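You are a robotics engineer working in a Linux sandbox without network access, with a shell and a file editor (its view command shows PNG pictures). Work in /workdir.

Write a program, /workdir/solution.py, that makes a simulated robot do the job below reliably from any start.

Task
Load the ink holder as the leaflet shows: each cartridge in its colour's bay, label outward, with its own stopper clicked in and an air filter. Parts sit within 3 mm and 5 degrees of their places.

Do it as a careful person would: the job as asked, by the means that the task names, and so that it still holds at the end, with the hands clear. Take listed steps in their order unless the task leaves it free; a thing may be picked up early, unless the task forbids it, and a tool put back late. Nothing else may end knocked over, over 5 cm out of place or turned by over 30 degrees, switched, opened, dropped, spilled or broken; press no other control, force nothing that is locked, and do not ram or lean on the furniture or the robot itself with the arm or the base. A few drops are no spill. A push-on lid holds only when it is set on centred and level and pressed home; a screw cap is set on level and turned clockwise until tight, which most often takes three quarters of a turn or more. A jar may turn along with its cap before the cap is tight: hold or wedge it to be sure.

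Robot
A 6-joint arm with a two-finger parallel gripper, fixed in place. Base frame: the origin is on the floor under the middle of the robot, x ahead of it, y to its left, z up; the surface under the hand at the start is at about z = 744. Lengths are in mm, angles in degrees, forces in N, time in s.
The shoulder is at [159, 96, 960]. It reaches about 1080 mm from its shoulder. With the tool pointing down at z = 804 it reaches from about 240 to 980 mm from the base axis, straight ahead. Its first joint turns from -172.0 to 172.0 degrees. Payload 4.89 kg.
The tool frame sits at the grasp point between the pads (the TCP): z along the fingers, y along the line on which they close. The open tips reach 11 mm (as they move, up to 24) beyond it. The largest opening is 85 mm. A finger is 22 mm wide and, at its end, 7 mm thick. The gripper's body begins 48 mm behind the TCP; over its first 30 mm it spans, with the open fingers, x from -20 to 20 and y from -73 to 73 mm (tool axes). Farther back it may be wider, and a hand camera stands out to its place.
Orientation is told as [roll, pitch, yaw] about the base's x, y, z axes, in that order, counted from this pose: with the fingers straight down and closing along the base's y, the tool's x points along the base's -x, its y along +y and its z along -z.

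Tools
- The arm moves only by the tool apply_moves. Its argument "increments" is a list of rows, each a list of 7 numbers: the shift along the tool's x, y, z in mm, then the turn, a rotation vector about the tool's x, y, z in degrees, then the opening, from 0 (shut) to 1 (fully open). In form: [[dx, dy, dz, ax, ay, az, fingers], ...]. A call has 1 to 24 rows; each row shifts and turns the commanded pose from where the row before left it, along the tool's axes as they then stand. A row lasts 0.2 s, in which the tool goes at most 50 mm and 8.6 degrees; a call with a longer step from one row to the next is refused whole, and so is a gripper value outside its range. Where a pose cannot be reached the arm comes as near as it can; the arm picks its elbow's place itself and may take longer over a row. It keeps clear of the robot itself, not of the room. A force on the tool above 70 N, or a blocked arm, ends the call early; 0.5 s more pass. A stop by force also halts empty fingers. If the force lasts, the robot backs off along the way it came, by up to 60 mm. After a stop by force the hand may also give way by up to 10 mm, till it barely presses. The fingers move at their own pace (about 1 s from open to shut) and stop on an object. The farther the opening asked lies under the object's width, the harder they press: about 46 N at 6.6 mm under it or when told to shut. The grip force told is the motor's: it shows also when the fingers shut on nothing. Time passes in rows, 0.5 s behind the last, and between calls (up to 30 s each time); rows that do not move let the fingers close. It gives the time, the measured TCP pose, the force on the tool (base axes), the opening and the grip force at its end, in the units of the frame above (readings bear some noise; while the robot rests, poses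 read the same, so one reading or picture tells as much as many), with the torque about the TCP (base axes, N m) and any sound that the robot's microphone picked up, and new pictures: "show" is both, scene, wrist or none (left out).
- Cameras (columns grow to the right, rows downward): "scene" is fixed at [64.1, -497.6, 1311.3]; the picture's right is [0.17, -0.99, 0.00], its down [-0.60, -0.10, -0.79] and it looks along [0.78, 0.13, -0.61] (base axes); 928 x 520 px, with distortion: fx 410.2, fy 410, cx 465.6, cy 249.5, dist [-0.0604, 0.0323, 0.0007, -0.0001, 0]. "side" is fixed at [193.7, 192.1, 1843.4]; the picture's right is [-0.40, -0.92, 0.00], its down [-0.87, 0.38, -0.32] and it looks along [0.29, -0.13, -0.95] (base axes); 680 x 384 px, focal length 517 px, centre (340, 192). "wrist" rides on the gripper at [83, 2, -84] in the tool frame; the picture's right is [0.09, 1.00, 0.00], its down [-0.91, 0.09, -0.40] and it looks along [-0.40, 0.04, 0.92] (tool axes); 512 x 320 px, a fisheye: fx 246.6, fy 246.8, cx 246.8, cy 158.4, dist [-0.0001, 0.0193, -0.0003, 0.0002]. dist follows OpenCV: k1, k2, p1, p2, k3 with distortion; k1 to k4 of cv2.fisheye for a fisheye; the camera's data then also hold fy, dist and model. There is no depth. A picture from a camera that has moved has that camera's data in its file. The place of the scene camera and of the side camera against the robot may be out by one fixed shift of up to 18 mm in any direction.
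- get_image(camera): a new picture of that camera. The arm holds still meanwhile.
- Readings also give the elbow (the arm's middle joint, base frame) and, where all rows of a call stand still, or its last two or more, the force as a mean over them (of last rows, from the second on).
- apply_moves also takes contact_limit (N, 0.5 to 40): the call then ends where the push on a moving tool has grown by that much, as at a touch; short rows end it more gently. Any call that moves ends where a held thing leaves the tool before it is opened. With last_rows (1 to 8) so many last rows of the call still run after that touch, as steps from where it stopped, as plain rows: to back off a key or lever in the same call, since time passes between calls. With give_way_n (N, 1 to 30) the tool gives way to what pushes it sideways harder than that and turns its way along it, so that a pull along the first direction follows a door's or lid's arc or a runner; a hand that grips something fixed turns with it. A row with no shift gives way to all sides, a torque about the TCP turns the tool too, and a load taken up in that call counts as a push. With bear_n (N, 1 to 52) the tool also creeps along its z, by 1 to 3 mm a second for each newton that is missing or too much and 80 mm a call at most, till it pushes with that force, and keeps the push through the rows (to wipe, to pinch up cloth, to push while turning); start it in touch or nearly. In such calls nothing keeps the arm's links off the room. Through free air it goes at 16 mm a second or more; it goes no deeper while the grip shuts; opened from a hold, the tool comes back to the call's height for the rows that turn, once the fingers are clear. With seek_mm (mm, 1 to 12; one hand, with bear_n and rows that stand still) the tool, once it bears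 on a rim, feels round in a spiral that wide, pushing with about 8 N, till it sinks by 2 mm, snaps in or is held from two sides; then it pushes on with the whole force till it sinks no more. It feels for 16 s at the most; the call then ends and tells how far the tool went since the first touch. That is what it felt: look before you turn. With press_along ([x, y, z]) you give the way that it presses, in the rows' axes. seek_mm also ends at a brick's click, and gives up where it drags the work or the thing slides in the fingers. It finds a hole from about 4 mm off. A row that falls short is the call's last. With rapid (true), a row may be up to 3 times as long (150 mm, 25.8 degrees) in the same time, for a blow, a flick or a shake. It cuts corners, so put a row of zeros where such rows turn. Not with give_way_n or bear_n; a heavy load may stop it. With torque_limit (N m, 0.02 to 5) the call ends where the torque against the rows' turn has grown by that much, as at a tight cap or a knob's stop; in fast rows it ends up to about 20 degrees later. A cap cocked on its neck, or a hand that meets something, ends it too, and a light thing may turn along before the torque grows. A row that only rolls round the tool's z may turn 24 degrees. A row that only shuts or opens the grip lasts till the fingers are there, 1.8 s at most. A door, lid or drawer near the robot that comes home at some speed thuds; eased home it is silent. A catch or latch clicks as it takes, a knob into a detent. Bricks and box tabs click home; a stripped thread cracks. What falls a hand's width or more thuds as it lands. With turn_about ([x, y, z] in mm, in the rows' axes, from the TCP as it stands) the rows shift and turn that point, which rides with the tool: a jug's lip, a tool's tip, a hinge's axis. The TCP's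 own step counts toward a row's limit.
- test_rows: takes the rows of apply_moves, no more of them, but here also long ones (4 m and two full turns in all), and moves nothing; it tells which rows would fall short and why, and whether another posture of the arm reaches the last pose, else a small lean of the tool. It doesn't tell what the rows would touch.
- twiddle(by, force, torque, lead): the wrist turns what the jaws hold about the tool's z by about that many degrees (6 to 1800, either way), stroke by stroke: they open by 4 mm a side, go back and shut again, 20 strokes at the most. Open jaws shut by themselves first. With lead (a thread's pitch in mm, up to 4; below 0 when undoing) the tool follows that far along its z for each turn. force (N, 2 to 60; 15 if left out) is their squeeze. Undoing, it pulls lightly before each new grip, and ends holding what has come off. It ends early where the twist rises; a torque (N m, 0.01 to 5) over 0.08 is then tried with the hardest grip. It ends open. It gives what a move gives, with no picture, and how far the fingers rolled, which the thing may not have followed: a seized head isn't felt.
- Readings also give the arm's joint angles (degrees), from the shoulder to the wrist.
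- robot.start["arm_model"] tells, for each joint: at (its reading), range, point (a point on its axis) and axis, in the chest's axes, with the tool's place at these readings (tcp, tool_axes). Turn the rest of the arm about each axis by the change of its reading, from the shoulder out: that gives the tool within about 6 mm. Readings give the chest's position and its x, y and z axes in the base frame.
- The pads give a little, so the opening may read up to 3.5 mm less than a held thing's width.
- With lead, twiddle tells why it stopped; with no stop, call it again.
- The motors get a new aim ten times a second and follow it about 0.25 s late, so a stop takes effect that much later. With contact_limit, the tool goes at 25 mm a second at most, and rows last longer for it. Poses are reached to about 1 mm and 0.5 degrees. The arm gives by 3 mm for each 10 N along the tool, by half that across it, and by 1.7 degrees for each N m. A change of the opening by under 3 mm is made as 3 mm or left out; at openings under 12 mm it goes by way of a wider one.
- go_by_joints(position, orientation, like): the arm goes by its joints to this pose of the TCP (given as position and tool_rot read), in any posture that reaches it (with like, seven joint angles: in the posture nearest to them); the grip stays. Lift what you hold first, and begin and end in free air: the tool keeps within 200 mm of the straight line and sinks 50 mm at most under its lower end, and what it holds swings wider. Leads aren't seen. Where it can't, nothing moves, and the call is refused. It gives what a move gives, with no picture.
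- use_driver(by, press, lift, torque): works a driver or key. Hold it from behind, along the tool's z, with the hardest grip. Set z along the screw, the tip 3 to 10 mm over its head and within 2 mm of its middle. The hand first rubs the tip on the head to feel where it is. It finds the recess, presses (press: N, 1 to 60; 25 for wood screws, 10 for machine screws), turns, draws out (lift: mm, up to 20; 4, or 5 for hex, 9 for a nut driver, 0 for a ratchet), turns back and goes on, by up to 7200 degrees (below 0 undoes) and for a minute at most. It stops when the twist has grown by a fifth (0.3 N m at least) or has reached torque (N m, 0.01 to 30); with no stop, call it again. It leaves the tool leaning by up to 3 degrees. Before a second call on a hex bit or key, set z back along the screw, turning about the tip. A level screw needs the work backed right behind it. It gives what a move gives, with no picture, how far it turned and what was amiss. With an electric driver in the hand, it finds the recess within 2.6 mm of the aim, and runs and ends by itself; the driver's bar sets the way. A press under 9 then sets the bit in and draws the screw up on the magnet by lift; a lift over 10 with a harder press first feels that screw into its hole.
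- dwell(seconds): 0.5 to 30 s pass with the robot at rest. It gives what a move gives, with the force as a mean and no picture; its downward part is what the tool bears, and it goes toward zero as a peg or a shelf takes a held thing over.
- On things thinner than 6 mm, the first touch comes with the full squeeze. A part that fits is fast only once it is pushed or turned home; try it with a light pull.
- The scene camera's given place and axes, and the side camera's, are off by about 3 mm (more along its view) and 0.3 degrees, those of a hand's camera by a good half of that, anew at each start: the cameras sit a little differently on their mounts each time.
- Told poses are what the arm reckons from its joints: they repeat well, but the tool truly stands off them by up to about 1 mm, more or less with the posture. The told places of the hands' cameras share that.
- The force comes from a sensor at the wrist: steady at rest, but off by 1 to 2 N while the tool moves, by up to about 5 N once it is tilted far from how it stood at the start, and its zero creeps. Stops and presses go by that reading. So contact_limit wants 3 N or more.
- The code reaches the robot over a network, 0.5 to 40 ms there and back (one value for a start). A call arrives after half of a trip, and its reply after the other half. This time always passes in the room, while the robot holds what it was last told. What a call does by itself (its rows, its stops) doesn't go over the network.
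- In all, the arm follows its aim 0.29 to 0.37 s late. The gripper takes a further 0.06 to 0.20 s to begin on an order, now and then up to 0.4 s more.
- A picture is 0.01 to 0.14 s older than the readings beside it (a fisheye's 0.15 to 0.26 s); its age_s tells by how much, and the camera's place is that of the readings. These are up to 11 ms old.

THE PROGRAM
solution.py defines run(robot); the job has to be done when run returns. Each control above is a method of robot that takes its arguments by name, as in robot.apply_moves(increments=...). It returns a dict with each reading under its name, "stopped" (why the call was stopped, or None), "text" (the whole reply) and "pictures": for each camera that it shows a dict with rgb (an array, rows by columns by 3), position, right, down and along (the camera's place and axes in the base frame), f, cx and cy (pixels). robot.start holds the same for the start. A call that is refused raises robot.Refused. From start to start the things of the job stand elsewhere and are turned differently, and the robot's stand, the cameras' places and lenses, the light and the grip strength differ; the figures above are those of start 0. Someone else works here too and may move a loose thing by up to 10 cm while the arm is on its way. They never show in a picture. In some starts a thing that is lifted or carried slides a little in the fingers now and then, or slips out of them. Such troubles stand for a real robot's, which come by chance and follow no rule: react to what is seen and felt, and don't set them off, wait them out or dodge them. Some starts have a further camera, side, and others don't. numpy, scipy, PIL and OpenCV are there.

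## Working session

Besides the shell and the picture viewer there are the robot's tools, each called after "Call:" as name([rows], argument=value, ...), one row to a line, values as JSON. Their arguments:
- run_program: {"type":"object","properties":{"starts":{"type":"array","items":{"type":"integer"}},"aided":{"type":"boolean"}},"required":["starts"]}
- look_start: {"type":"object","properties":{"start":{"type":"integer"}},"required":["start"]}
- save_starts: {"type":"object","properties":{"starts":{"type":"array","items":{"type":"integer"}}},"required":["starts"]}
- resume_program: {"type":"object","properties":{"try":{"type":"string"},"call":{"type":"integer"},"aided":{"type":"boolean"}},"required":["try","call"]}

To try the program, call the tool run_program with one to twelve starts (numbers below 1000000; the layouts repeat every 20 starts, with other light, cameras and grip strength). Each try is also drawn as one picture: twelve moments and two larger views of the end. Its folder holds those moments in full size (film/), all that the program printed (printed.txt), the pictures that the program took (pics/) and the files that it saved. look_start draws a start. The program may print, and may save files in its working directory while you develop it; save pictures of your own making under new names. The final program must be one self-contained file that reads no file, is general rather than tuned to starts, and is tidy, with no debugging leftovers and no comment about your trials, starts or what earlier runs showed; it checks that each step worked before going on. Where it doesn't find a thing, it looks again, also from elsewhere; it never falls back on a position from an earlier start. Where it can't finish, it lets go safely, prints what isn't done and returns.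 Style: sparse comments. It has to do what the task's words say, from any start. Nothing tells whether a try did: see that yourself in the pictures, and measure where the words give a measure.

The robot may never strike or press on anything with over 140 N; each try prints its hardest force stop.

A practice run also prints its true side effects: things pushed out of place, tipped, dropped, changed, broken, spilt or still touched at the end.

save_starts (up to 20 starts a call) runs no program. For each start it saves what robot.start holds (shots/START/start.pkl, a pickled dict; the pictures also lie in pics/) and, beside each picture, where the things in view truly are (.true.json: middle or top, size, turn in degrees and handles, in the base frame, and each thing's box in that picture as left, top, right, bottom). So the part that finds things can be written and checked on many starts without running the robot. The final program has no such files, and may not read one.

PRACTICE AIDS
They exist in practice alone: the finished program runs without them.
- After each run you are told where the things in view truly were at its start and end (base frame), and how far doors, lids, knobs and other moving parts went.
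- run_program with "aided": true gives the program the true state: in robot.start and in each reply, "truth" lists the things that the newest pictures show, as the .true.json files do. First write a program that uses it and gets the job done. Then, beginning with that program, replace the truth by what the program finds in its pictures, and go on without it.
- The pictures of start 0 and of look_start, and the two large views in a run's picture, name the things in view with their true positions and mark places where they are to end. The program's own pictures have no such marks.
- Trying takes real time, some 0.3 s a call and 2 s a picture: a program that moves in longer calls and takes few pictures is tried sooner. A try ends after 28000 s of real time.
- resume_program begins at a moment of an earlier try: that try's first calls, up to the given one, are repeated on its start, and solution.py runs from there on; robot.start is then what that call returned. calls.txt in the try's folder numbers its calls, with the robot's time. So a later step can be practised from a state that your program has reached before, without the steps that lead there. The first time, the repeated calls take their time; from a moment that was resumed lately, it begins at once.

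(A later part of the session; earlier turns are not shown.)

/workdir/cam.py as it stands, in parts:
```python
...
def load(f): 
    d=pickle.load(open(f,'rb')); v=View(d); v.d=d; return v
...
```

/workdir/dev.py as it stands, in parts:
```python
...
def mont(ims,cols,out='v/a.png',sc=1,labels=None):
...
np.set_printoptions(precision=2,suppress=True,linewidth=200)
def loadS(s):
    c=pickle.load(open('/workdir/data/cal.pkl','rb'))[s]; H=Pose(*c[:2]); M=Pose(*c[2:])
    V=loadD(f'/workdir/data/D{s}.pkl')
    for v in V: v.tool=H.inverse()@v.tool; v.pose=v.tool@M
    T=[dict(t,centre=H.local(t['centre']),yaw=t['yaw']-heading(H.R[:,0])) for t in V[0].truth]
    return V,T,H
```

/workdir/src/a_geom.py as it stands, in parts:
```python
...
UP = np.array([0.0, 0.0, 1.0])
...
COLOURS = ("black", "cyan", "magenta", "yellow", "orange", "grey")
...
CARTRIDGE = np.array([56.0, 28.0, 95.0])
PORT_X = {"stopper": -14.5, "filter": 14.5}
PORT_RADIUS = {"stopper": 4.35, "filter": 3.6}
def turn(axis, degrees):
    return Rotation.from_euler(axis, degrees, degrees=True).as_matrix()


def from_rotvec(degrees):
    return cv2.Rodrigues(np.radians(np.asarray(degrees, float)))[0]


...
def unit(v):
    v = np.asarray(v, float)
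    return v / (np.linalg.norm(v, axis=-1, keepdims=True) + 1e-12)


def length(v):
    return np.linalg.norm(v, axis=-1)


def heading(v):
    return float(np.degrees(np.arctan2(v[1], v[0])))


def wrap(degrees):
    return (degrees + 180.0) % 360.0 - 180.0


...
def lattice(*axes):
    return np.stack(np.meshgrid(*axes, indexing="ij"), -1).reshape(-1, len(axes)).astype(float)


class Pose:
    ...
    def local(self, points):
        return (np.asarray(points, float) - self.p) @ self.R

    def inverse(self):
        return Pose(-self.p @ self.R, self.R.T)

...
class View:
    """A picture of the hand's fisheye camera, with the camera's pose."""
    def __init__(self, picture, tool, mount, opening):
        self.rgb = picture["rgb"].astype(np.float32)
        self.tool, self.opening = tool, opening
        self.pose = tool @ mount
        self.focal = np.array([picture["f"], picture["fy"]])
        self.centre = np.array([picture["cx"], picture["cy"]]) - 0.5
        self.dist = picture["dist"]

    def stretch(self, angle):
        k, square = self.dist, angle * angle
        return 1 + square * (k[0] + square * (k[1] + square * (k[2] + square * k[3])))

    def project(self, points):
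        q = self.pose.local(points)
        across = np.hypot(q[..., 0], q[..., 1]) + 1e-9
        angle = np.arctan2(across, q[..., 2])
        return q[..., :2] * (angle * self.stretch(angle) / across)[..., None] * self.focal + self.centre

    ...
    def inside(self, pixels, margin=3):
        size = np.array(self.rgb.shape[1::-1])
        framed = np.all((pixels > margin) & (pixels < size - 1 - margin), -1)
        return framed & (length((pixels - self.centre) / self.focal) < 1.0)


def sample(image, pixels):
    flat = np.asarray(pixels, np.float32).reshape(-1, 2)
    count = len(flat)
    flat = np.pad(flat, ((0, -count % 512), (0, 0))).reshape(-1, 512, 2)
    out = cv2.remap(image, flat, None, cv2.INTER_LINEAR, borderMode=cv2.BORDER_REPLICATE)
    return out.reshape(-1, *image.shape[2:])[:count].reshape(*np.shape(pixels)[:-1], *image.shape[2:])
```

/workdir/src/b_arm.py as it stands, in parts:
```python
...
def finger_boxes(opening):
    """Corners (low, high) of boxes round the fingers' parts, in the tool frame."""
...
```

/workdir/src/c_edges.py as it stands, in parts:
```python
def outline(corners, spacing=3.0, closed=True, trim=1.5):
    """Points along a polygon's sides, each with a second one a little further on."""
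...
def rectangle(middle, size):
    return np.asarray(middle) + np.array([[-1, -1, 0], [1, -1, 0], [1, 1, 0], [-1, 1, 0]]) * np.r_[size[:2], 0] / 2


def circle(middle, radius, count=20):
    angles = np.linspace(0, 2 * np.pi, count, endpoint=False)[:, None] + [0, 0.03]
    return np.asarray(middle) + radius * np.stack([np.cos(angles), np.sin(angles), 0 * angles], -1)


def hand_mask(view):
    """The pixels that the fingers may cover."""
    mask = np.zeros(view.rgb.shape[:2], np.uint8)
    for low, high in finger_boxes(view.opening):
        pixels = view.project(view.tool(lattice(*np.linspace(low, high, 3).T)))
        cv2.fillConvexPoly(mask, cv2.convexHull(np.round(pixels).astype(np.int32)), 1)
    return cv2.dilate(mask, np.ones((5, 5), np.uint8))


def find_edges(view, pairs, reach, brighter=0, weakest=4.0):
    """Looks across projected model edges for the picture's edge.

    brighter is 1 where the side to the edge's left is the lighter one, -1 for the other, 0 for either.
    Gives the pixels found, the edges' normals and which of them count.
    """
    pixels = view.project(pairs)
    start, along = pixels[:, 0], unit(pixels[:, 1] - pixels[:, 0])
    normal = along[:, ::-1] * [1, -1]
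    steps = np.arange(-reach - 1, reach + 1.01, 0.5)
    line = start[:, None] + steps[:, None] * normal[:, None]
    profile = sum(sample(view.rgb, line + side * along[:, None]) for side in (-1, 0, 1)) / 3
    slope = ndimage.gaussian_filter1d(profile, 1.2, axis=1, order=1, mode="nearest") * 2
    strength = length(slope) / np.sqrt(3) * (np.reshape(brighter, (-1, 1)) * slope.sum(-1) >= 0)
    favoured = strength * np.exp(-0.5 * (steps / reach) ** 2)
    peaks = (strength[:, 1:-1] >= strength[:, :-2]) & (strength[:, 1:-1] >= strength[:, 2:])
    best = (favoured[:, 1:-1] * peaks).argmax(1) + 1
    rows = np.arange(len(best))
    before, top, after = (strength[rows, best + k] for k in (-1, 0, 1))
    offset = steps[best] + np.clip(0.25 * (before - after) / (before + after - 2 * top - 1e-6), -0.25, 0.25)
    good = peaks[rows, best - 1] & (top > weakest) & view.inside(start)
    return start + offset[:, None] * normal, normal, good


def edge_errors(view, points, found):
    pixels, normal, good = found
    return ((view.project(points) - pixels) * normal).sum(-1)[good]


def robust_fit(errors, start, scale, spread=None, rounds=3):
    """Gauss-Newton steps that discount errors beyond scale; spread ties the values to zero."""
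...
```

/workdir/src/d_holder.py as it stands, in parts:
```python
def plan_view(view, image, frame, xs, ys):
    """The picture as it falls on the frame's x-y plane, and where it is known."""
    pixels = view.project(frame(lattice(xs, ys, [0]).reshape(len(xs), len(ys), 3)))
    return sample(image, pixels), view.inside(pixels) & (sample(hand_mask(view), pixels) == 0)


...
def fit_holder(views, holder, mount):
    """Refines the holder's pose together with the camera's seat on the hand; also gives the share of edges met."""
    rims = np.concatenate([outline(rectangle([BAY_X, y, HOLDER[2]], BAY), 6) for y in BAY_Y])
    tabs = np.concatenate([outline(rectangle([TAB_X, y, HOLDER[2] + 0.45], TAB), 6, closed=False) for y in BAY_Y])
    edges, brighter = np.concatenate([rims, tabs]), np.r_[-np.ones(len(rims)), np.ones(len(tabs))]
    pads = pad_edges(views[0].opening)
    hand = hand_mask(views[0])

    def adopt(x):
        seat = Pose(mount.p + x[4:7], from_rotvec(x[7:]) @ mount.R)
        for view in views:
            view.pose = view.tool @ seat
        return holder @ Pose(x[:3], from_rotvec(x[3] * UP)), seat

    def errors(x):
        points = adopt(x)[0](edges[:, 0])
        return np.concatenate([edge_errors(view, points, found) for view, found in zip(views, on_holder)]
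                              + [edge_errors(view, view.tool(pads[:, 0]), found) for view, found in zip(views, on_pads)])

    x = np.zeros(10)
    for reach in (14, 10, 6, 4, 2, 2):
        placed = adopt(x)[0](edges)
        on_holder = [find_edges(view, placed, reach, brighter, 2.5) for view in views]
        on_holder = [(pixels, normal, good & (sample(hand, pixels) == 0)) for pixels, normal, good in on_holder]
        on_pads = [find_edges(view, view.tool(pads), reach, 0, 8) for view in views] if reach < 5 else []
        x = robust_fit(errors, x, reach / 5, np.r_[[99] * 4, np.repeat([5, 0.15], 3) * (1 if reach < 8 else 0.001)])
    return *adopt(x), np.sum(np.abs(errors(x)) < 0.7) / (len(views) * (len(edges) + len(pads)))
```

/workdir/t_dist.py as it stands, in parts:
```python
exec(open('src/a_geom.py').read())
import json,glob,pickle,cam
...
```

View /workdir/v/a.png

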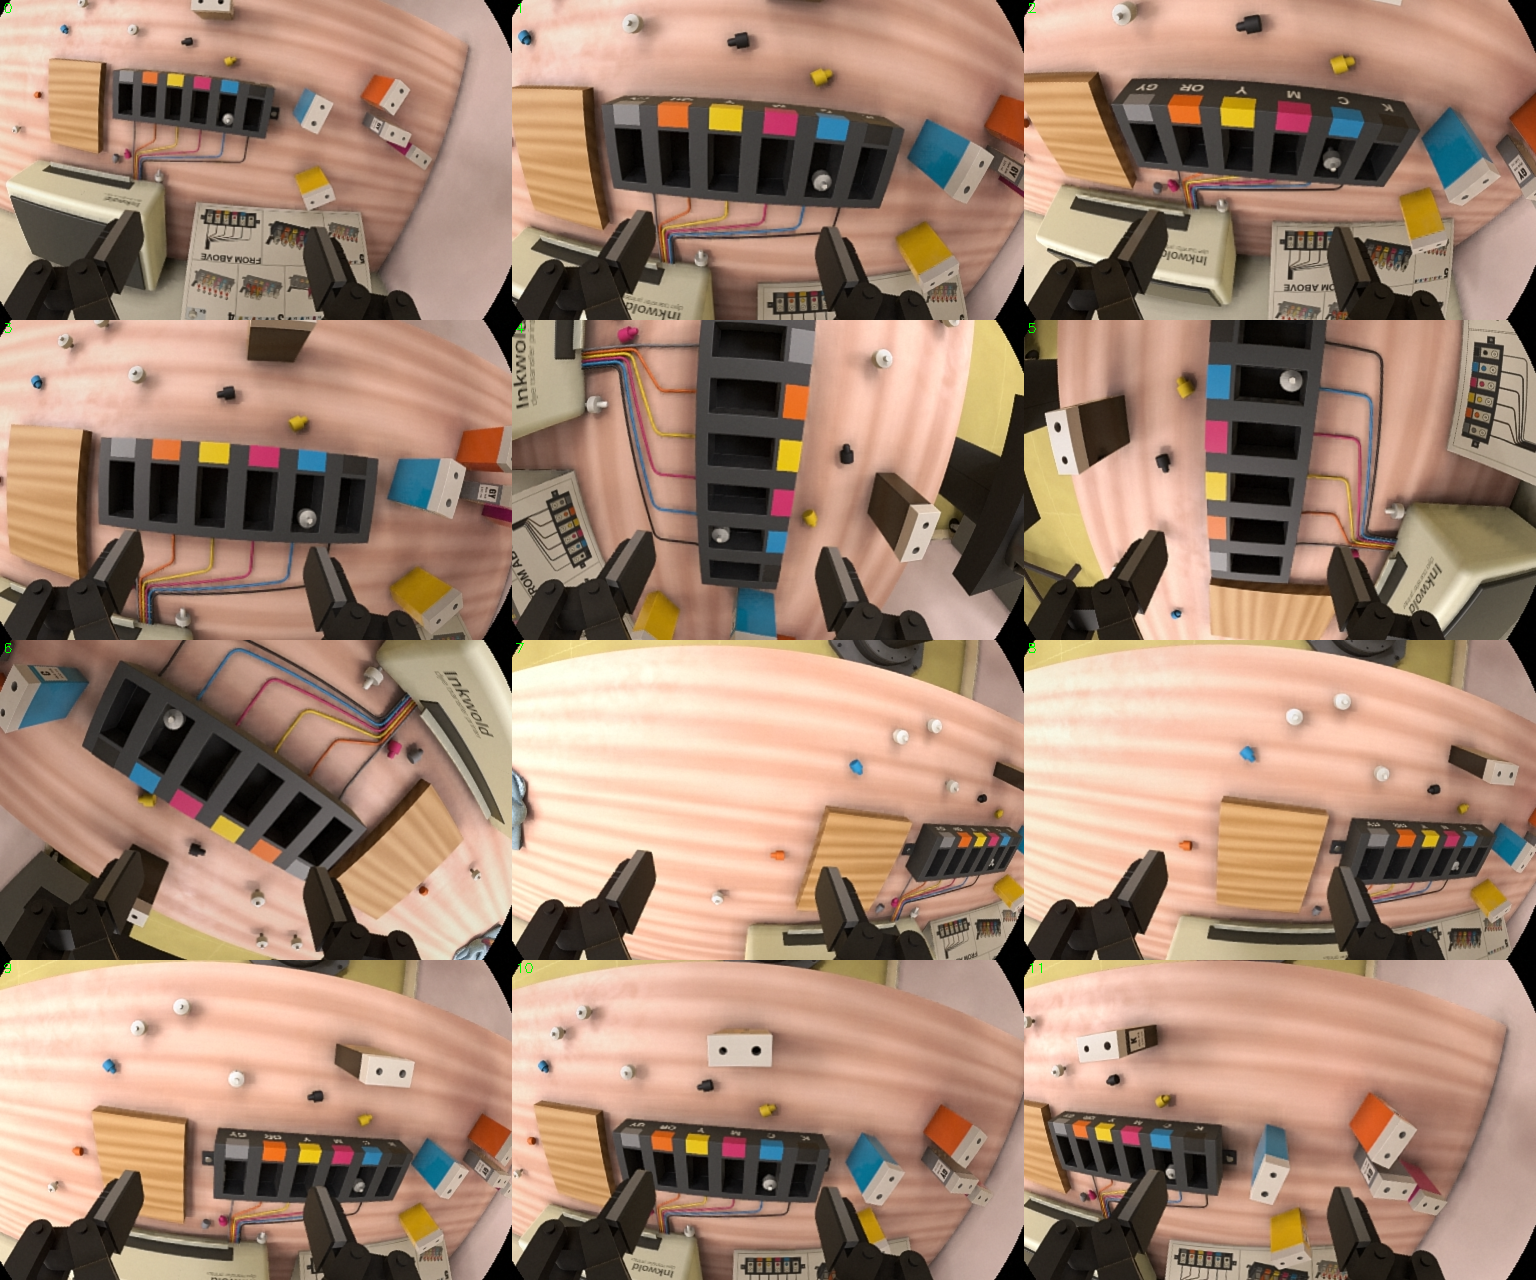

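View /workdir/start0/pics/000_scene.png

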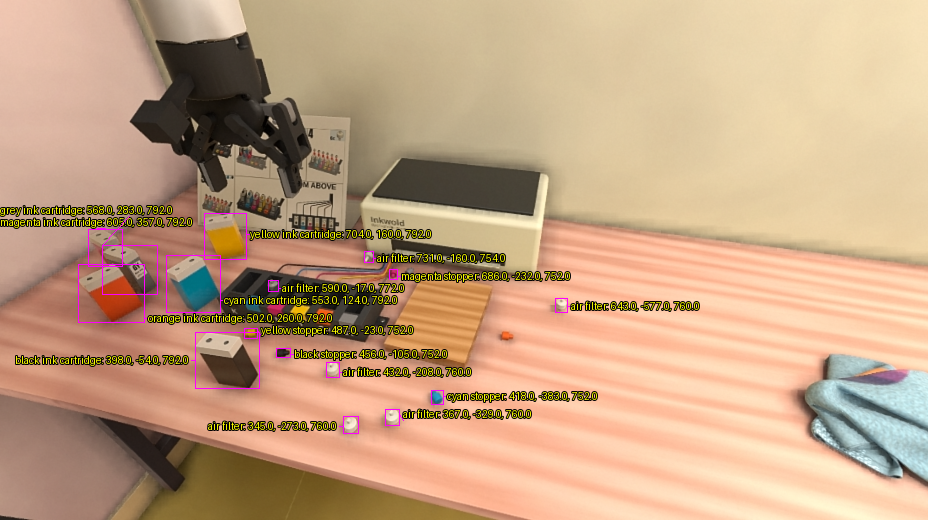

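```bash
cd /workdir && cat > t1.py <<'E'
from dev import *
ims=pickle.load(open('data/mos.pkl','rb'))
mont([im[20:280,50:420][::-1,::-1] for im in ims],4,'v/a.png',sc=1.2)
o=[];L=[]
for s in [0,20,1,21,6,26,46,1006,12,32,13,33,15,35]:
    o.append(cv2.imread(glob.glob(f'shots/{s}/pics/*scene.png')[0])[:,:,::-1]);L.append(s)
mont(o,4,'v/b.png',sc=.35,labels=L)
E
python t1.py
```

```text
(no output)
```

View /workdir/v/a.png

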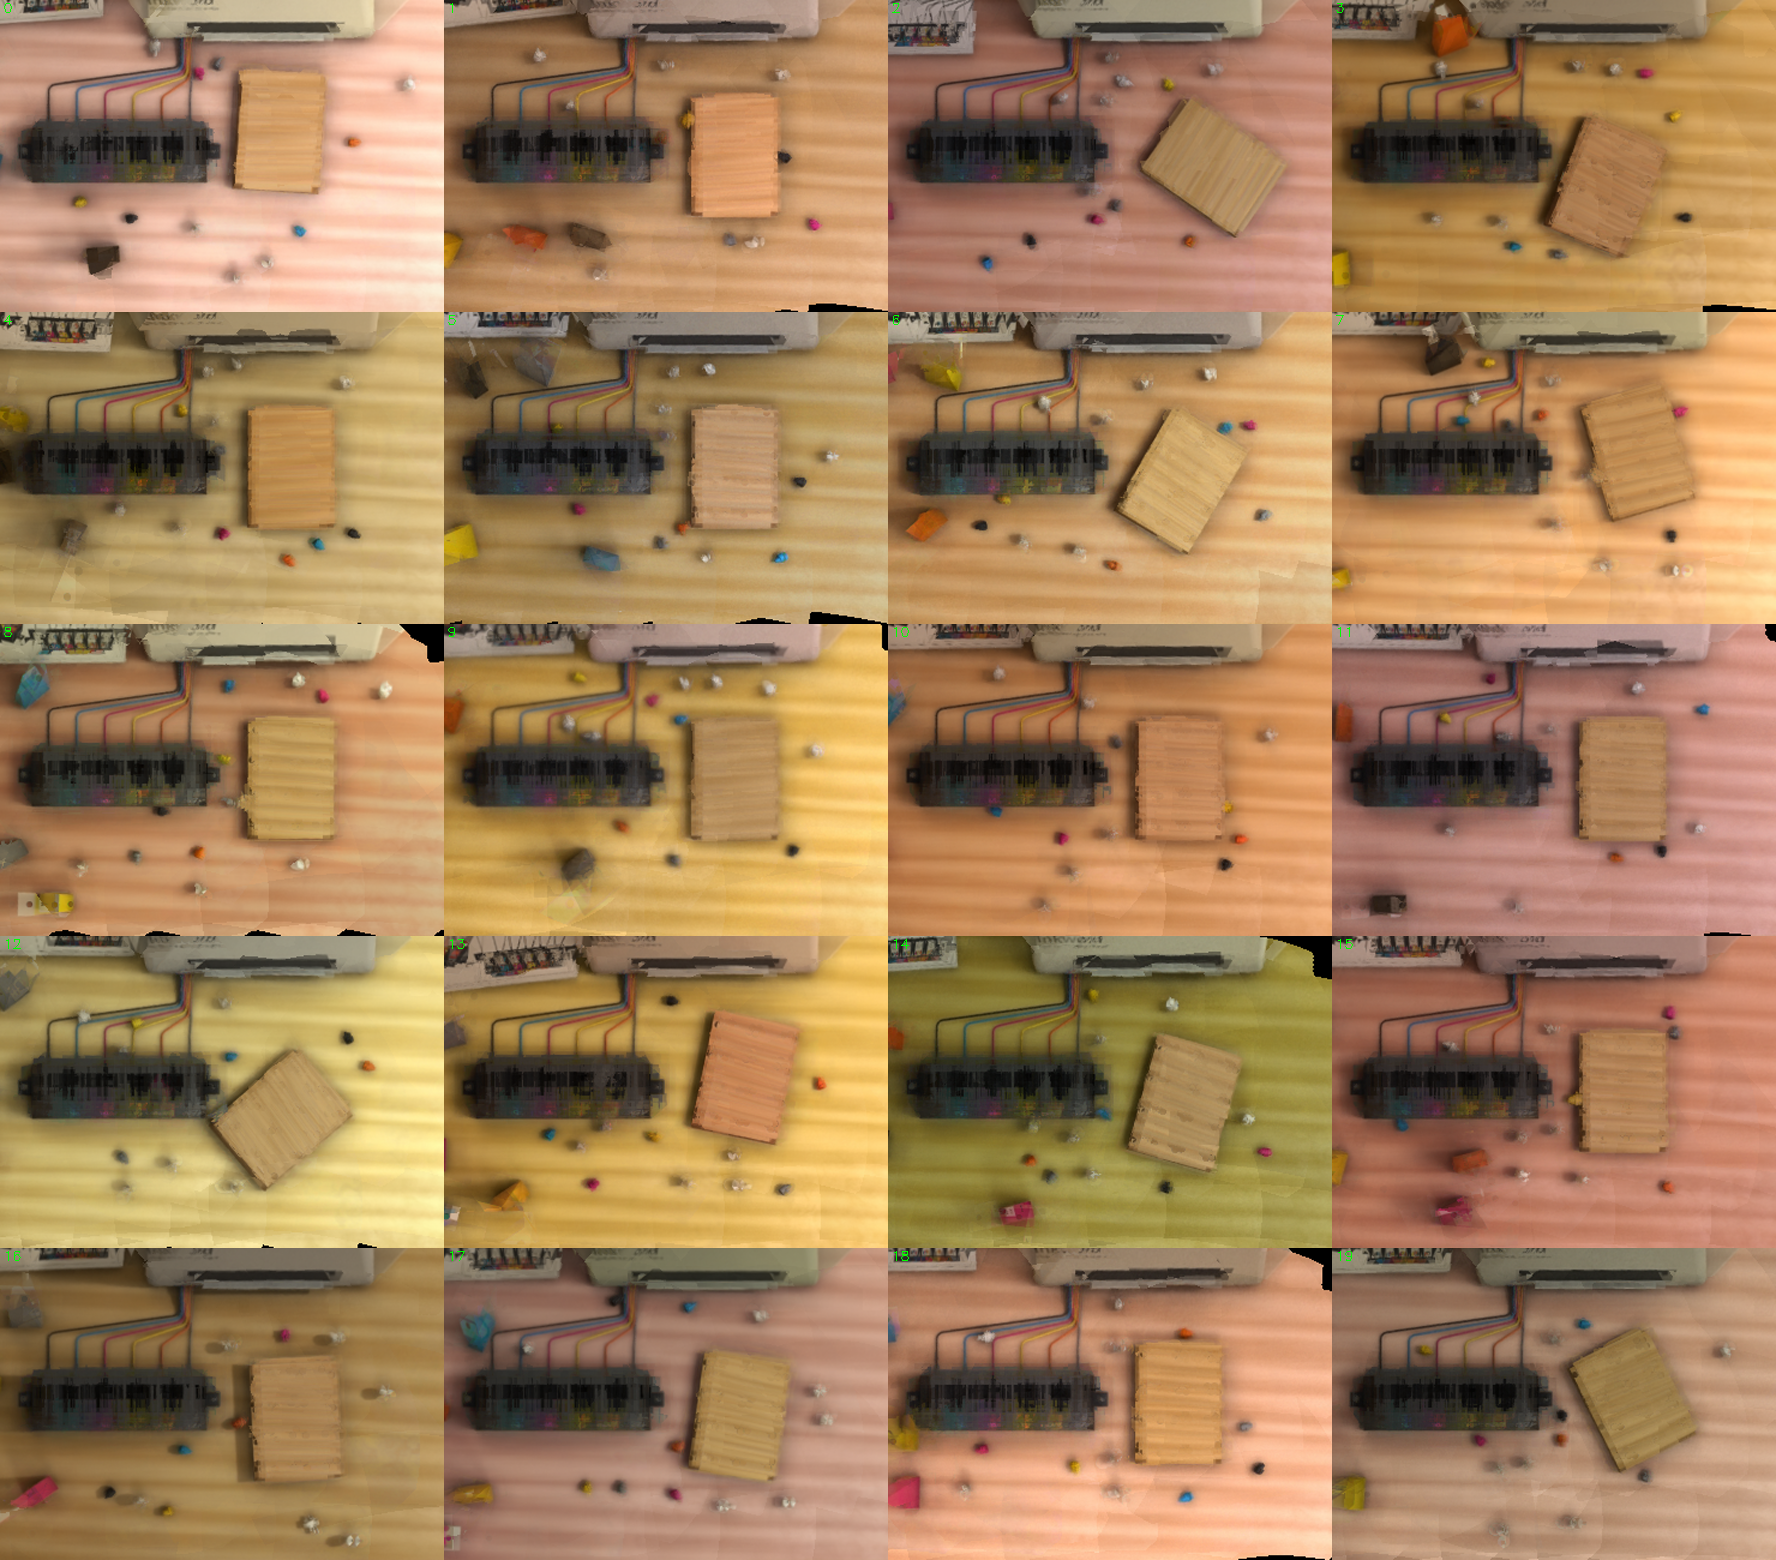

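View /workdir/v/b.png

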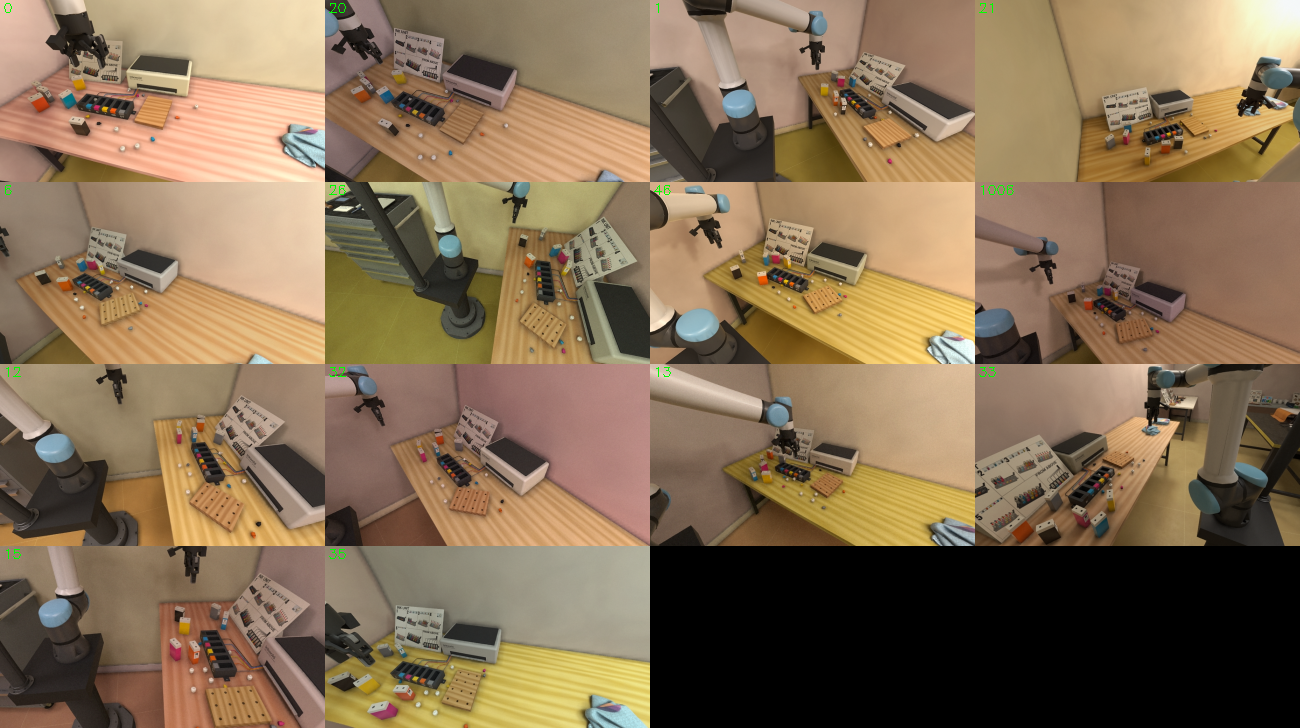

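```bash
cd /workdir && python - <<'E'
import re
s=open('src/c_edges.py').read()
a=s.index('def hand_mask'); b=s.index('def find_edges')
s=s[:a]+s[b:]
open('src/c_edges.py','w').write(s)
s=open('src/a_geom.py').read()
s=s.replace('''        return framed & (length((pixels - self.centre) / self.focal) < 1.0)
''','''        return framed & (length((pixels - self.centre) / self.focal) < 1.0)

    def cover(self, points):
        hull = cv2.convexHull(np.round(self.project(points)).astype(np.int32))
        cv2.fillConvexPoly(self.covered, hull, 1)
        cv2.polylines(self.covered, [hull], True, 1, 4)

    def shows(self, pixels):
        return self.inside(pixels) & (sample(self.covered, pixels) == 0)
''')
s=s.replace('''        self.dist = picture["dist"]
''','''        self.dist = picture["dist"]
        self.covered = np.zeros(self.rgb.shape[:2], np.uint8)
        for low, high in finger_boxes(opening):
            self.cover(tool(lattice(*np.linspace(low, high, 3).T)))
''')
open('src/a_geom.py','w').write(s)
s=open('src/d_holder.py').read()
s=s.replace("view.inside(pixels) & (sample(hand_mask(view), pixels) == 0)","view.shows(pixels)").replace("    hand = hand_mask(views[0])\n","").replace("good & (sample(hand, pixels) == 0)","good & views[0].shows(pixels)")
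open('src/d_holder.py','w').write(s)
s=open('dev.py').read()
a=s.index('def loadS')
s=s[:a]+'''def loadS(s):
    c=pickle.load(open('/workdir/data/cal.pkl','rb'))[s]; H=Pose(*c[:2]); M=Pose(*c[2:]); V=[]
    for d in pickle.load(open(f'/workdir/data/D{s}.pkl','rb')):
        v=View(d['pic'],H.inverse()@Pose(*d['tool']),M,d['w']); v.tag=d['tag']; v.truth=d['truth']; V.append(v)
    T=[dict(t,centre=H.local(t['centre']),yaw=t['yaw']-heading(H.R[:,0])) for t in V[0].truth]
    return V,T,H
'''
open('dev.py','w').write(s)
E
cat > src/e_cartridge.py <<'E'


def consensus(layers, known, share=0.5, fewest=2):
    """The value that this share of the views stay under, among those that know the place."""
    count = np.sum(known, 0)
    ordered = np.sort(np.where(known, layers, np.inf), 0)
    rank = (share * np.maximum(count - 1, 0)).astype(int)
    return np.where(count >= fewest, np.take_along_axis(ordered, rank[None], 0)[0], 0)


def peaks(score, xs, ys, apart, lowest):
    window = int(2 * apart / (xs[1] - xs[0])) | 1
    i, j = np.nonzero((score == ndimage.maximum_filter(score, window)) & (score > lowest))
    order = np.argsort(-score[i, j])
    return np.stack([xs[i], ys[j]], 1)[order], score[i, j][order]


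def steep(view, xs, ys, z, slope=1.0):
    return np.hypot(xs[:, None] - view.pose.p[0], ys - view.pose.p[1]) < slope * (view.pose.p[2] - z)


def top_edges():
    rings = [circle([PORT_X[kind], 0, 0], PORT_RADIUS[kind], 16) for kind in PORT_X]
    edges = np.concatenate(rings + [outline(rectangle([0, 0, 0], CARTRIDGE), 4, trim=3)])
    return edges, np.where(np.arange(len(edges)) < 32, -1, 0)


def fit_edges(views, pose, edges, brighter, reaches, spread):
    """Moves a pose till its edges meet the pictures'; spread bounds shifts and turns. Also gives the share met."""
    def moved(x):
        return pose @ Pose(x[:3], from_rotvec(x[3:]))

    def errors(x):
        points = moved(x)(edges[:, 0])
        return np.concatenate([edge_errors(view, points, one) for view, one in zip(views, found)])

    x = np.zeros(6)
    for reach in reaches:
        shown = [view.shows(view.project(moved(x)(edges[:, 0]))) for view in views]
        found = [find_edges(view, moved(x)(edges), reach, brighter, 3.0) for view in views]
        found = [(pixels, normal, good & mask) for (pixels, normal, good), mask in zip(found, shown)]
        x = robust_fit(errors, x, reach / 4, spread)
    return moved(x), np.sum(np.abs(errors(x)) < 0.8) / max(np.sum(shown), len(edges) / 2)


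def fit_top(views, pose):
    """Fits a cartridge's level top; the wider of its two ports is at the label's end."""
    edges, brighter = top_edges()
    spread = [9, 9, 0.01, 0.01, 0.01, 9]
    pose, _ = fit_edges(views, pose, edges, brighter, (4, 2), spread)
    darkness = np.zeros(2)
    for view in views:
        rings = view.project(pose([[circle([x, 0, 0], r)[:, 0] for r in (2.3, 4.0, 7.0)] for x in PORT_X.values()]))
        if view.shows(rings).all():
            inner, rim, outer = sample(view.rgb, rings).mean((2, 3)).T
            darkness += (outer - rim) / max(np.mean(outer - inner), 10)
    if darkness[0] < darkness[1]:
        pose = pose @ Pose(R=turn("z", 180))
    return fit_edges(views, pose, edges, brighter, (2, 2), spread)


def find_tops(views, low, high, z=CARTRIDGE[2]):
    """The poses of upright cartridges between two corners, found by their pairs of ports."""
    xs, ys = np.arange(low[0], high[0], 1.5), np.arange(low[1], high[1], 1.5)
    ring = np.hypot(*np.mgrid[-6:7, -6:7])
    layers, known = [], []
    for view in views:
        image, shown = plan_view(view, view.rgb.min(-1), Pose(z * UP), xs, ys)
        around = cv2.erode(image, np.uint8((ring > 5) & (ring < 6.3)))
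        layers.append((around - cv2.GaussianBlur(image, (0, 0), 1)) / (around + 20))
        known.append(shown & steep(view, xs, ys, z))
    ports, _ = peaks(consensus(layers, known, 0.4, min(2, len(views))), xs, ys, 8, 0.1)
    tops = []
    for a, b in itertools.combinations(ports[:60], 2):
        if abs(length(b - a) - 2 * PORT_X["filter"]) < 3:
            guess = Pose([*(a + b) / 2, z], turn("z", heading(b - a)))
            near = sorted(views, key=lambda view: length(view.pose.p - guess.p))
            near = [view for view in near if view.shows(view.project(guess.p))][:4]
            tops += [fit_top(near, guess)] if near else []
    kept = []
    for pose, share in sorted(tops, key=lambda top: -top[1]):
        if share > 0.55 and all(length(pose.p - other.p) > 26 for other in kept):
            kept.append(pose)
            pose.share = share
    return kept


def body_colour(views, pose):
    """The colour of a cartridge's broad sides, as a share of its top's white."""
    seen = []
    for view, side in itertools.product(views, (-1, 1)):
        white = view.project(pose(lattice([-4, 0, 4], [-8, 0, 8], [0])))
        body = view.project(pose(lattice([-18, 0, 18], [side * CARTRIDGE[1] / 2], [-25, -35, -45])))
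        if side * unit(pose.local(view.pose.p) - [0, side * CARTRIDGE[1] / 2, 0])[1] > 0.15 and view.shows(np.r_[white, body]).all():
            seen.append(np.median(sample(view.rgb, body), 0) / np.median(sample(view.rgb, white), 0))
    return np.median(seen, 0) if seen else None
E
cat > t1.py <<'E'
from dev import *
C={c:[] for c in COLOURS}
for s in range(20):
    V,T,H=loadS(s); t0=time.time()
    tops=find_tops(V[1:],(-270,-200),(240,560))
    out=[]
    for p in tops:
        t=min([t for t in T if 'cart' in t['name']],key=lambda t:length(t['centre'][:2]-p.p[:2]))
        out.append('%.1f,%.1f,%.0f(%.2f)'%(*(p.p-t['centre'])[:2],wrap(heading(p.R[:,0])-t['yaw']-90),p.share))
        C[t['name'].split()[0]].append(body_colour(V,p))
    print(s,len(tops),'%.1fs'%(time.time()-t0),*out)
for c in C:
    a=np.array([x for x in C[c] if x is not None]); print(c,len(a),a.mean(0),a.min(0),a.max(0))
E
python t1.py
```

```text
Traceback (most recent call last):
  File "/workdir/t1.py", line 5, in <module>
    tops=find_tops(V[1:],(-270,-200),(240,560))
  File "/workdir/src/e_cartridge.py", line 78, in find_tops
    near = [view for view in near if view.shows(view.project(guess.p))][:4]
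                                     ~~~~~~~~~~^^^^^^^^^^^^^^^^^^^^^^^
  File "/workdir/src/a_geom.py", line 136, in shows
    return self.inside(pixels) & (sample(self.covered, pixels) == 0)
                                  ~~~~~~^^^^^^^^^^^^^^^^^^^^^^
  File "/workdir/src/a_geom.py", line 144, in sample
    return out.reshape(-1, *image.shape[2:])[:count].reshape(*np.shape(pixels)[:-1], *image.shape[2:])
           ~~~~~~~~~~~~~~~~~~~~~~~~~~~~~~~~~~~~~~~~~~~~~~~~~^^^^^^^^^^^^^^^^^^^^^^^^^^^^^^^^^^^^^^^^^^
TypeError: reshape() takes exactly 1 argument (0 given)
```

```bash
cd /workdir && sed -i 's/\[:count\].reshape(\*np.shape(pixels)\[:-1\], \*image.shape\[2:\])/[:count].reshape(np.shape(pixels)[:-1] + image.shape[2:])/' src/a_geom.py && python t1.py
```

```text
0 6 0.9s -0.8,-0.6,-0(0.99) -0.7,-0.7,-0(0.99) -0.5,-0.7,0(0.98) -1.0,-0.5,0(0.95) -0.5,-0.1,-0(0.93) -0.5,-0.0,0(0.91)
1 6 0.8s -0.6,0.2,0(0.97) -0.2,-0.7,-0(0.97) -0.3,-0.1,0(0.95) -0.3,-0.4,0(0.93) -0.1,-0.9,0(0.92) -0.3,-0.8,0(0.89)
2 5 0.7s -0.5,-0.1,0(1.00) -0.9,-0.6,-0(1.00) -0.9,-0.8,0(1.00) -0.4,-0.6,0(0.97) -1.2,-0.2,-0(0.93)
3 6 0.8s -0.6,-0.2,0(0.96) 0.2,-0.7,-0(0.93) -0.6,-0.3,-0(0.91) 0.1,-1.3,0(0.87) -0.4,-0.2,-0(0.86) 0.2,-0.4,-0(0.85)
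4 6 0.8s -0.4,-0.1,-0(0.98) 0.2,0.1,-1(0.97) 0.4,0.3,-0(0.97) -0.1,0.3,-0(0.93) 0.4,-0.1,0(0.92) -0.3,0.4,0(0.90)
5 6 0.8s -0.8,-0.2,-0(0.97) -0.2,-0.7,0(0.97) -0.1,-0.3,0(0.97) -0.3,-0.1,0(0.94) -0.1,-0.1,0(0.87) -0.8,-0.6,-1(0.86)
6 6 0.8s 0.1,0.8,0(0.92) 0.7,1.0,-1(0.92) -0.4,1.1,-0(0.89) -0.1,0.4,-0(0.89) -0.5,1.6,-0(0.87) -0.5,0.8,-0(0.87)
7 6 0.8s -0.3,0.2,-0(0.98) 0.0,-0.6,0(0.95) -0.4,-0.5,-0(0.92) -0.2,-0.0,0(0.90) -0.0,0.2,-0(0.84) -0.5,0.3,-0(0.83)
8 6 0.8s -0.1,0.7,-0(0.95) 0.7,-0.0,-0(0.93) 0.7,0.1,-0(0.92) 0.3,1.1,0(0.88) -0.1,0.4,-0(0.87) 0.0,0.1,-0(0.87)
9 6 0.8s -0.4,-0.3,-0(0.80) -0.9,-0.8,-1(0.80) -0.1,-0.6,0(0.79) -0.0,0.0,0(0.74) -0.4,-0.2,-0(0.73) -0.6,-0.4,0(0.69)
10 6 0.8s -0.2,0.5,0(0.99) -0.8,0.6,-0(0.99) -0.7,-0.4,0(0.98) -0.1,0.3,0(0.97) -0.5,0.2,-0(0.94) -0.4,-0.1,-0(0.90)
11 5 0.8s -0.6,0.4,-0(0.90) -0.3,0.5,-0(0.90) -0.6,0.5,0(0.89) -0.3,0.2,-1(0.88) -0.4,0.8,0(0.86)
12 6 0.8s 0.1,-0.1,0(0.98) -0.4,0.4,-0(0.96) -0.6,0.5,-0(0.94) -0.3,0.4,0(0.92) -0.3,-0.2,0(0.84) -0.9,-0.1,-1(0.83)
13 6 0.8s -0.8,-0.7,-0(0.97) 0.4,-0.0,-0(0.95) 0.3,0.4,0(0.94) -0.4,-0.0,-0(0.93) 0.2,-0.5,-0(0.92) -0.6,-0.6,-0(0.90)
14 6 0.8s -0.0,-0.7,-0(0.99) -0.3,-0.1,0(0.99) 0.5,-0.2,-0(0.99) 0.0,0.2,0(0.98) 0.2,-1.1,0(0.93) 0.1,-0.0,-0(0.93)
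15 6 0.8s -0.1,-0.1,0(0.99) 0.1,0.6,-0(0.99) -0.4,0.2,-0(0.98) -0.8,0.4,0(0.94) -0.3,-0.3,-1(0.93) -0.9,0.2,-0(0.92)
16 6 0.8s -0.4,-0.4,0(0.94) -0.2,-0.0,0(0.93) -0.1,0.5,0(0.90) -0.0,-0.2,-0(0.88) -0.2,0.1,0(0.86) 0.1,0.2,1(0.82)
17 5 0.7s -0.2,-0.2,0(0.93) -0.3,0.2,0(0.87) -0.2,0.0,0(0.83) 0.2,0.1,-0(0.82) 0.2,-0.8,-1(0.77)
18 6 0.7s -0.6,-0.3,0(0.97) -1.4,-0.0,0(0.92) -0.9,0.0,-0(0.92) -1.1,0.2,-0(0.91) -0.2,0.3,0(0.88) -0.4,-0.2,-0(0.84)
19 6 0.8s 0.4,0.6,0(0.96) -0.2,1.0,0(0.96) 0.0,1.1,0(0.94) 0.3,0.7,-0(0.94) -0.2,0.8,-0(0.92) -0.0,0.8,-1(0.86)
black 19 [0.34 0.27 0.19] [0.18 0.14 0.1 ] [0.6  0.4  0.29]
cyan 19 [0.28 0.54 0.76] [0.16 0.39 0.49] [0.44 0.68 1.  ]
magenta 20 [0.82 0.28 0.45] [0.56 0.15 0.23] [1.   0.46 0.65]
yellow 19 [0.89 0.72 0.11] [0.59 0.49 0.01] [1.14 0.97 0.26]
orange 20 [0.91 0.43 0.13] [0.66 0.3  0.03] [1.06 0.51 0.26]
grey 19 [0.55 0.51 0.49] [0.41 0.37 0.3 ] [0.68 0.61 0.62]
```

```bash
cd /workdir && cat > src/f_small.py <<'E'


def tones(rgb):
    """Lightness and two hues on a log scale, so that exposure and shade change only the first."""
    r, g, b = np.moveaxis(np.log(rgb + 8.0), -1, 0)
    return np.stack([(r + g + b) / 6, r - g, g - b], -1)


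def blob_map(views, xs, ys, z):
    """How much a round patch at this height stands out from its surroundings in most views."""
    step = xs[1] - xs[0]
    layers, known = [], []
    for view in views:
        i, j = (np.flatnonzero(abs(axis - view.pose.p[k]) < view.pose.p[2]) for k, axis in enumerate((xs, ys)))
        if min(len(i), len(j)) < 10:
            continue
        image, shown = plan_view(view, tones(view.rgb), Pose(z * UP), xs[i], ys[j])
        image = cv2.GaussianBlur(image, (0, 0), 1.5 / step)
        middle = cv2.GaussianBlur(image, (0, 0), 2.5 / step)
        inner, outer = (np.sort([length(np.roll(image, shift, (0, 1)) - middle)
                                 for shift in np.round(circle(0, r / step, 8)[:, 0, :2]).astype(int)], 0) for r in (4.5, 14))
        layers.append(np.zeros((len(xs), len(ys)), np.float32))
        known.append(np.zeros((len(xs), len(ys)), bool))
        layers[-1][np.ix_(i, j)] = outer[:4].mean(0) - inner.mean(0)
        known[-1][np.ix_(i, j)] = shown & steep(view, xs[i], ys[j], z, 0.85)
    return consensus(layers, known, 0.6, min(2, len(layers)))
E
cat > t1.py <<'E'
from dev import *
xs,ys=np.arange(-260,200,2.),np.arange(-560,200,2.)
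o=[]
for s in range(20):
    V,T,H=loadS(s); t0=time.time()
    M=np.array([blob_map(V[1:],xs,ys,z) for z in (8,19,30)])
    P,S=peaks(M.max(0),xs,ys,10,0.04)
    out=[]
    for t in T:
        if 'cart' in t['name']: continue
        d=length(P-t['centre'][:2]); k=d.argmin(); out.append('%s#%d:%.2f'%(t['name'][0],k,S[k]) if d[k]<8 else t['name'][0]+'--')
    print(s,len(P),'%.1f'%(time.time()-t0),*out)
    o.append(np.sqrt(np.clip(np.dstack(M),0,1))[::-1,::-1]*400)
mont(o,4)
E
python t1.py
```

```text
0 143 1.6 a#4:0.49 a#14:0.20 a#32:0.14 a#37:0.13 a#48:0.12 a#22:0.17 b#5:0.44 c#2:0.92 m#0:0.98 y#1:0.94
1 163 1.6 a#13:0.31 a#8:0.35 a#11:0.32 a#12:0.31 a#9:0.34 a#10:0.32 b#7:0.40 c#2:0.56 m#0:1.23 y#1:0.68
2 159 1.7 a#18:0.26 a#21:0.25 a#12:0.31 a#22:0.25 a#10:0.35 a#13:0.29 b#8:0.41 c#1:1.03 m#2:0.82 y#0:1.24
3 192 1.7 a#4:0.43 a#14:0.34 a#13:0.36 a#10:0.37 a#6:0.41 a#7:0.41 b#3:0.43 c#1:1.17 m#0:1.27 y#2:0.74
4 172 1.7 a#11:0.32 a#19:0.26 a#15:0.29 a#46:0.15 a#5:0.40 a#10:0.32 b#12:0.32 c#2:0.88 m#0:1.18 y#1:1.05
5 236 1.7 a#6:0.45 a#8:0.41 a#5:0.46 a#4:0.50 a#7:0.43 a#10:0.39 b#9:0.40 c#1:1.11 m#0:1.21 y#2:0.90
6 178 1.6 a#6:0.40 a#7:0.39 a#9:0.34 a#29:0.23 a#8:0.39 a#13:0.32 b#5:0.44 c#0:0.93 m#1:0.90 y#3:0.57
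7 166 1.7 a#13:0.31 a#12:0.32 a#16:0.27 a#7:0.38 a#11:0.33 a#14:0.30 b#6:0.41 c#1:1.12 m#0:1.13 y#2:1.08
8 180 1.7 a#8:0.34 a#6:0.36 a#10:0.29 a#5:0.39 a#7:0.34 a#4:0.41 b#44:0.17 c#1:1.05 m#3:0.89 y#0:1.19
9 239 1.8 a#13:0.34 a#9:0.39 a#7:0.41 a#8:0.39 a#6:0.43 a#3:0.50 b#5:0.45 c#1:0.98 m#0:1.04 y#2:0.58
10 175 1.8 a#13:0.31 a#15:0.29 a#32:0.20 a#11:0.32 a#8:0.35 a#9:0.34 b#4:0.43 c#1:1.07 m#0:1.30 y#2:1.02
11 158 1.8 a#14:0.23 a#6:0.29 a#31:0.17 a#24:0.20 a#8:0.26 a#18:0.22 b#4:0.38 c#1:0.88 m#0:0.89 y#2:0.86
12 152 1.7 a#15:0.26 a#8:0.30 a#6:0.33 a#29:0.20 a#17:0.26 a#19:0.25 b#4:0.50 c#0:0.91 m#1:0.69 y#2:0.67
13 235 1.8 a#12:0.41 a#9:0.46 a#8:0.46 a#18:0.36 a#13:0.41 a#11:0.43 b#6:0.51 c#1:1.14 m#0:1.51 y#3:0.67
14 285 1.8 a#4:0.56 a#8:0.45 a#5:0.54 a#16:0.31 a#3:0.56 a#7:0.49 b#9:0.44 c#1:1.18 m#0:1.30 y#2:0.86
15 174 1.8 a#7:0.30 a#43:0.16 a#6:0.31 a#10:0.29 a#16:0.26 a#22:0.23 b#73:0.11 c#1:0.80 m#0:0.90 y#2:0.51
16 180 1.7 a#10:0.32 a#14:0.24 a#5:0.36 a#9:0.32 a#11:0.30 a#7:0.35 b#4:0.39 c#1:1.01 m#0:1.14 y#3:0.76
17 147 1.7 a#11:0.25 a#9:0.27 a#14:0.23 a#27:0.18 a#10:0.27 a#17:0.21 b#37:0.15 c#1:0.92 m#2:0.88 y#0:1.00
18 163 1.7 a#8:0.31 a#13:0.27 a#23:0.23 a#20:0.24 a#7:0.33 a#16:0.26 b#5:0.38 c#1:1.05 m#2:1.02 y#0:1.57
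19 153 1.7 a#24:0.19 a#22:0.19 a#46:0.13 a#20:0.21 a#57:0.11 a#41:0.15 b#4:0.47 c#1:1.13 m#2:0.97 y#0:1.28
```

View /workdir/v/a.png

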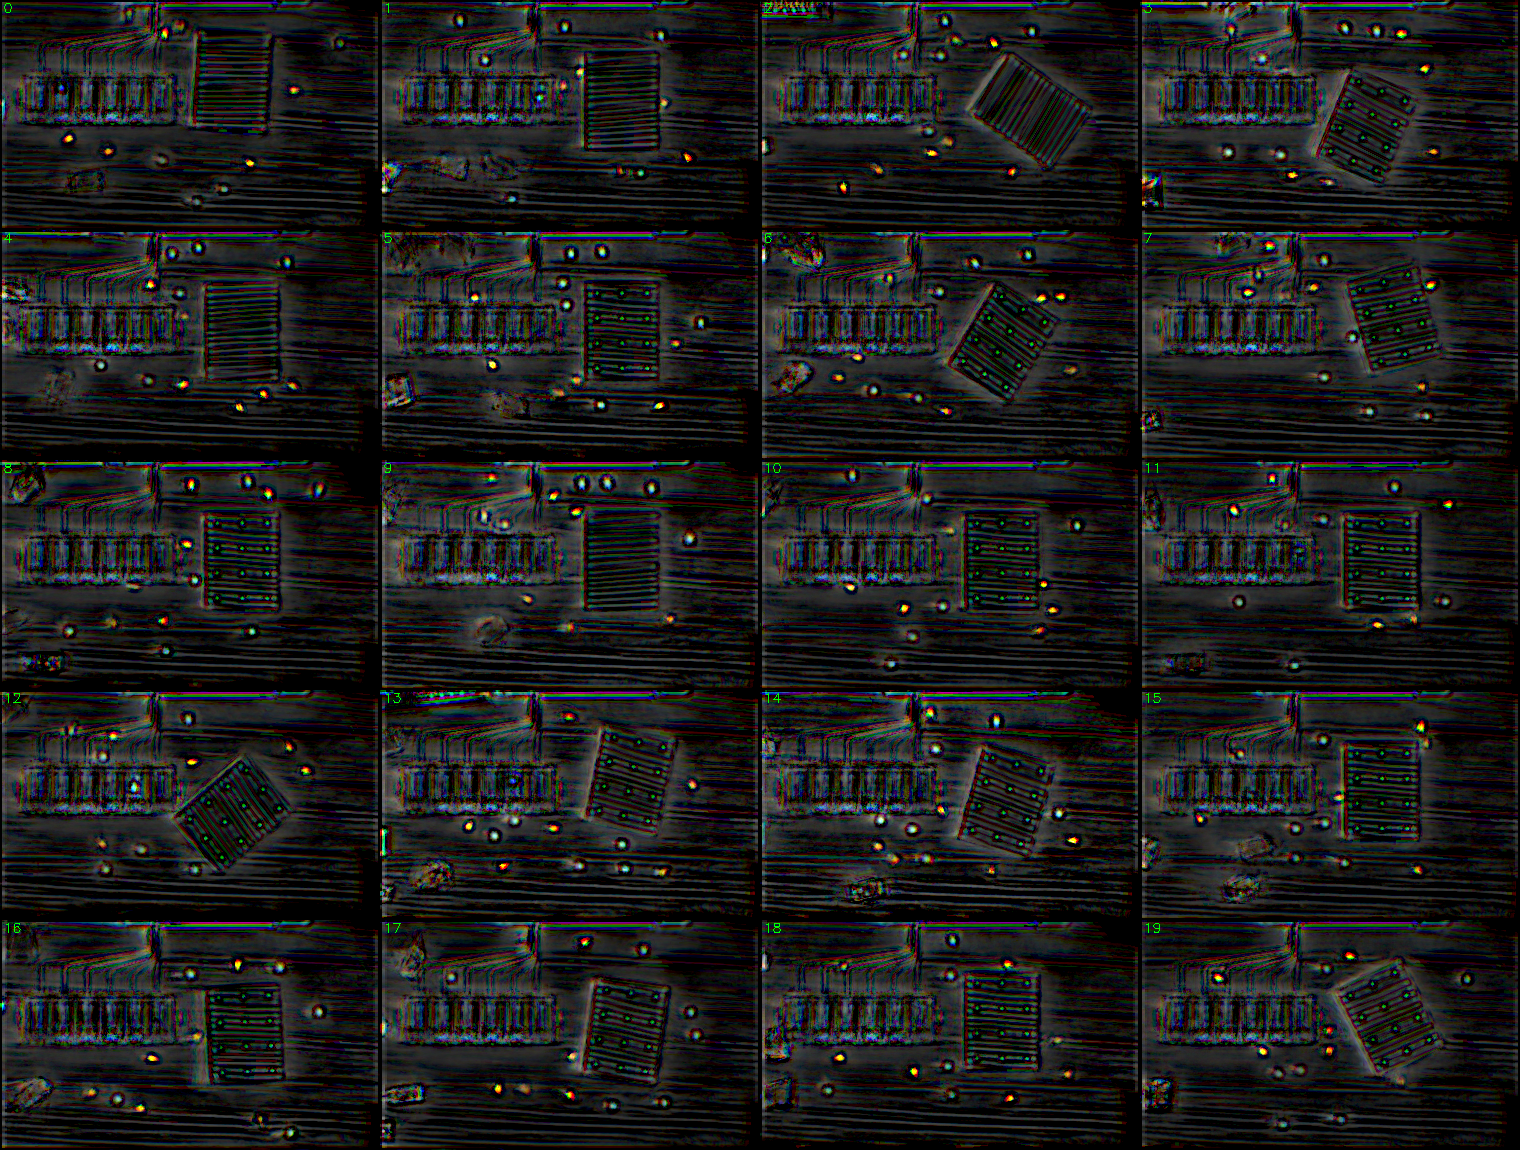

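```bash
cd /workdir && cat >> dev.py <<'E'
def draw(v,pts,sc=2,col=(0,255,0),im=None):
    if im is None: im=cv2.resize(v.rgb,None,fx=sc,fy=sc,interpolation=cv2.INTER_CUBIC).clip(0,255).astype(np.uint8)
    for p in v.project(np.reshape(pts,(-1,3))):
        if np.abs(p).max()<2000: cv2.circle(im,tuple(int(round(c*16)) for c in (p+.5)*sc-.5),12,col,-1,cv2.LINE_AA,4)
    return im
def boxpts(lo,hi,sp=8):
    o=[]
    for k in range(3):
        ax=[[lo[i],hi[i]] for i in range(3)]; ax[k]=np.linspace(lo[k],hi[k],int((hi[k]-lo[k])/sp)+2); o.append(lattice(*ax))
    return np.concatenate(o)
def crop(v,p,r=24,sc=4,pts=None,gain=1):
    c=np.round(v.project(p)).astype(int)
    M=np.array([[sc,0,(r-c[0]+.5)*sc-.5],[0,sc,(r-c[1]+.5)*sc-.5]],float)
    im=(cv2.warpAffine(v.rgb,M,(2*r*sc,2*r*sc),flags=cv2.INTER_CUBIC)*gain).clip(0,255).astype(np.uint8)
    if pts is not None:
        for q in v.project(np.reshape(pts,(-1,3))):
            q=M@np.r_[q,1]; cv2.circle(im,(int(q[0]*16),int(q[1]*16)),10,(0,255,0),-1,cv2.LINE_AA,4)
    return im
E
cat > t1.py <<'E'
from dev import *
o=[]
for s in (0,13):
    V,T,H=loadS(s)
    for k in (0,22,24):
        o.append(draw(V[k],boxpts([195,-425,0],[450,-45,150])))
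mont(o,2)
E
python t1.py
```

```text
(no output)
```

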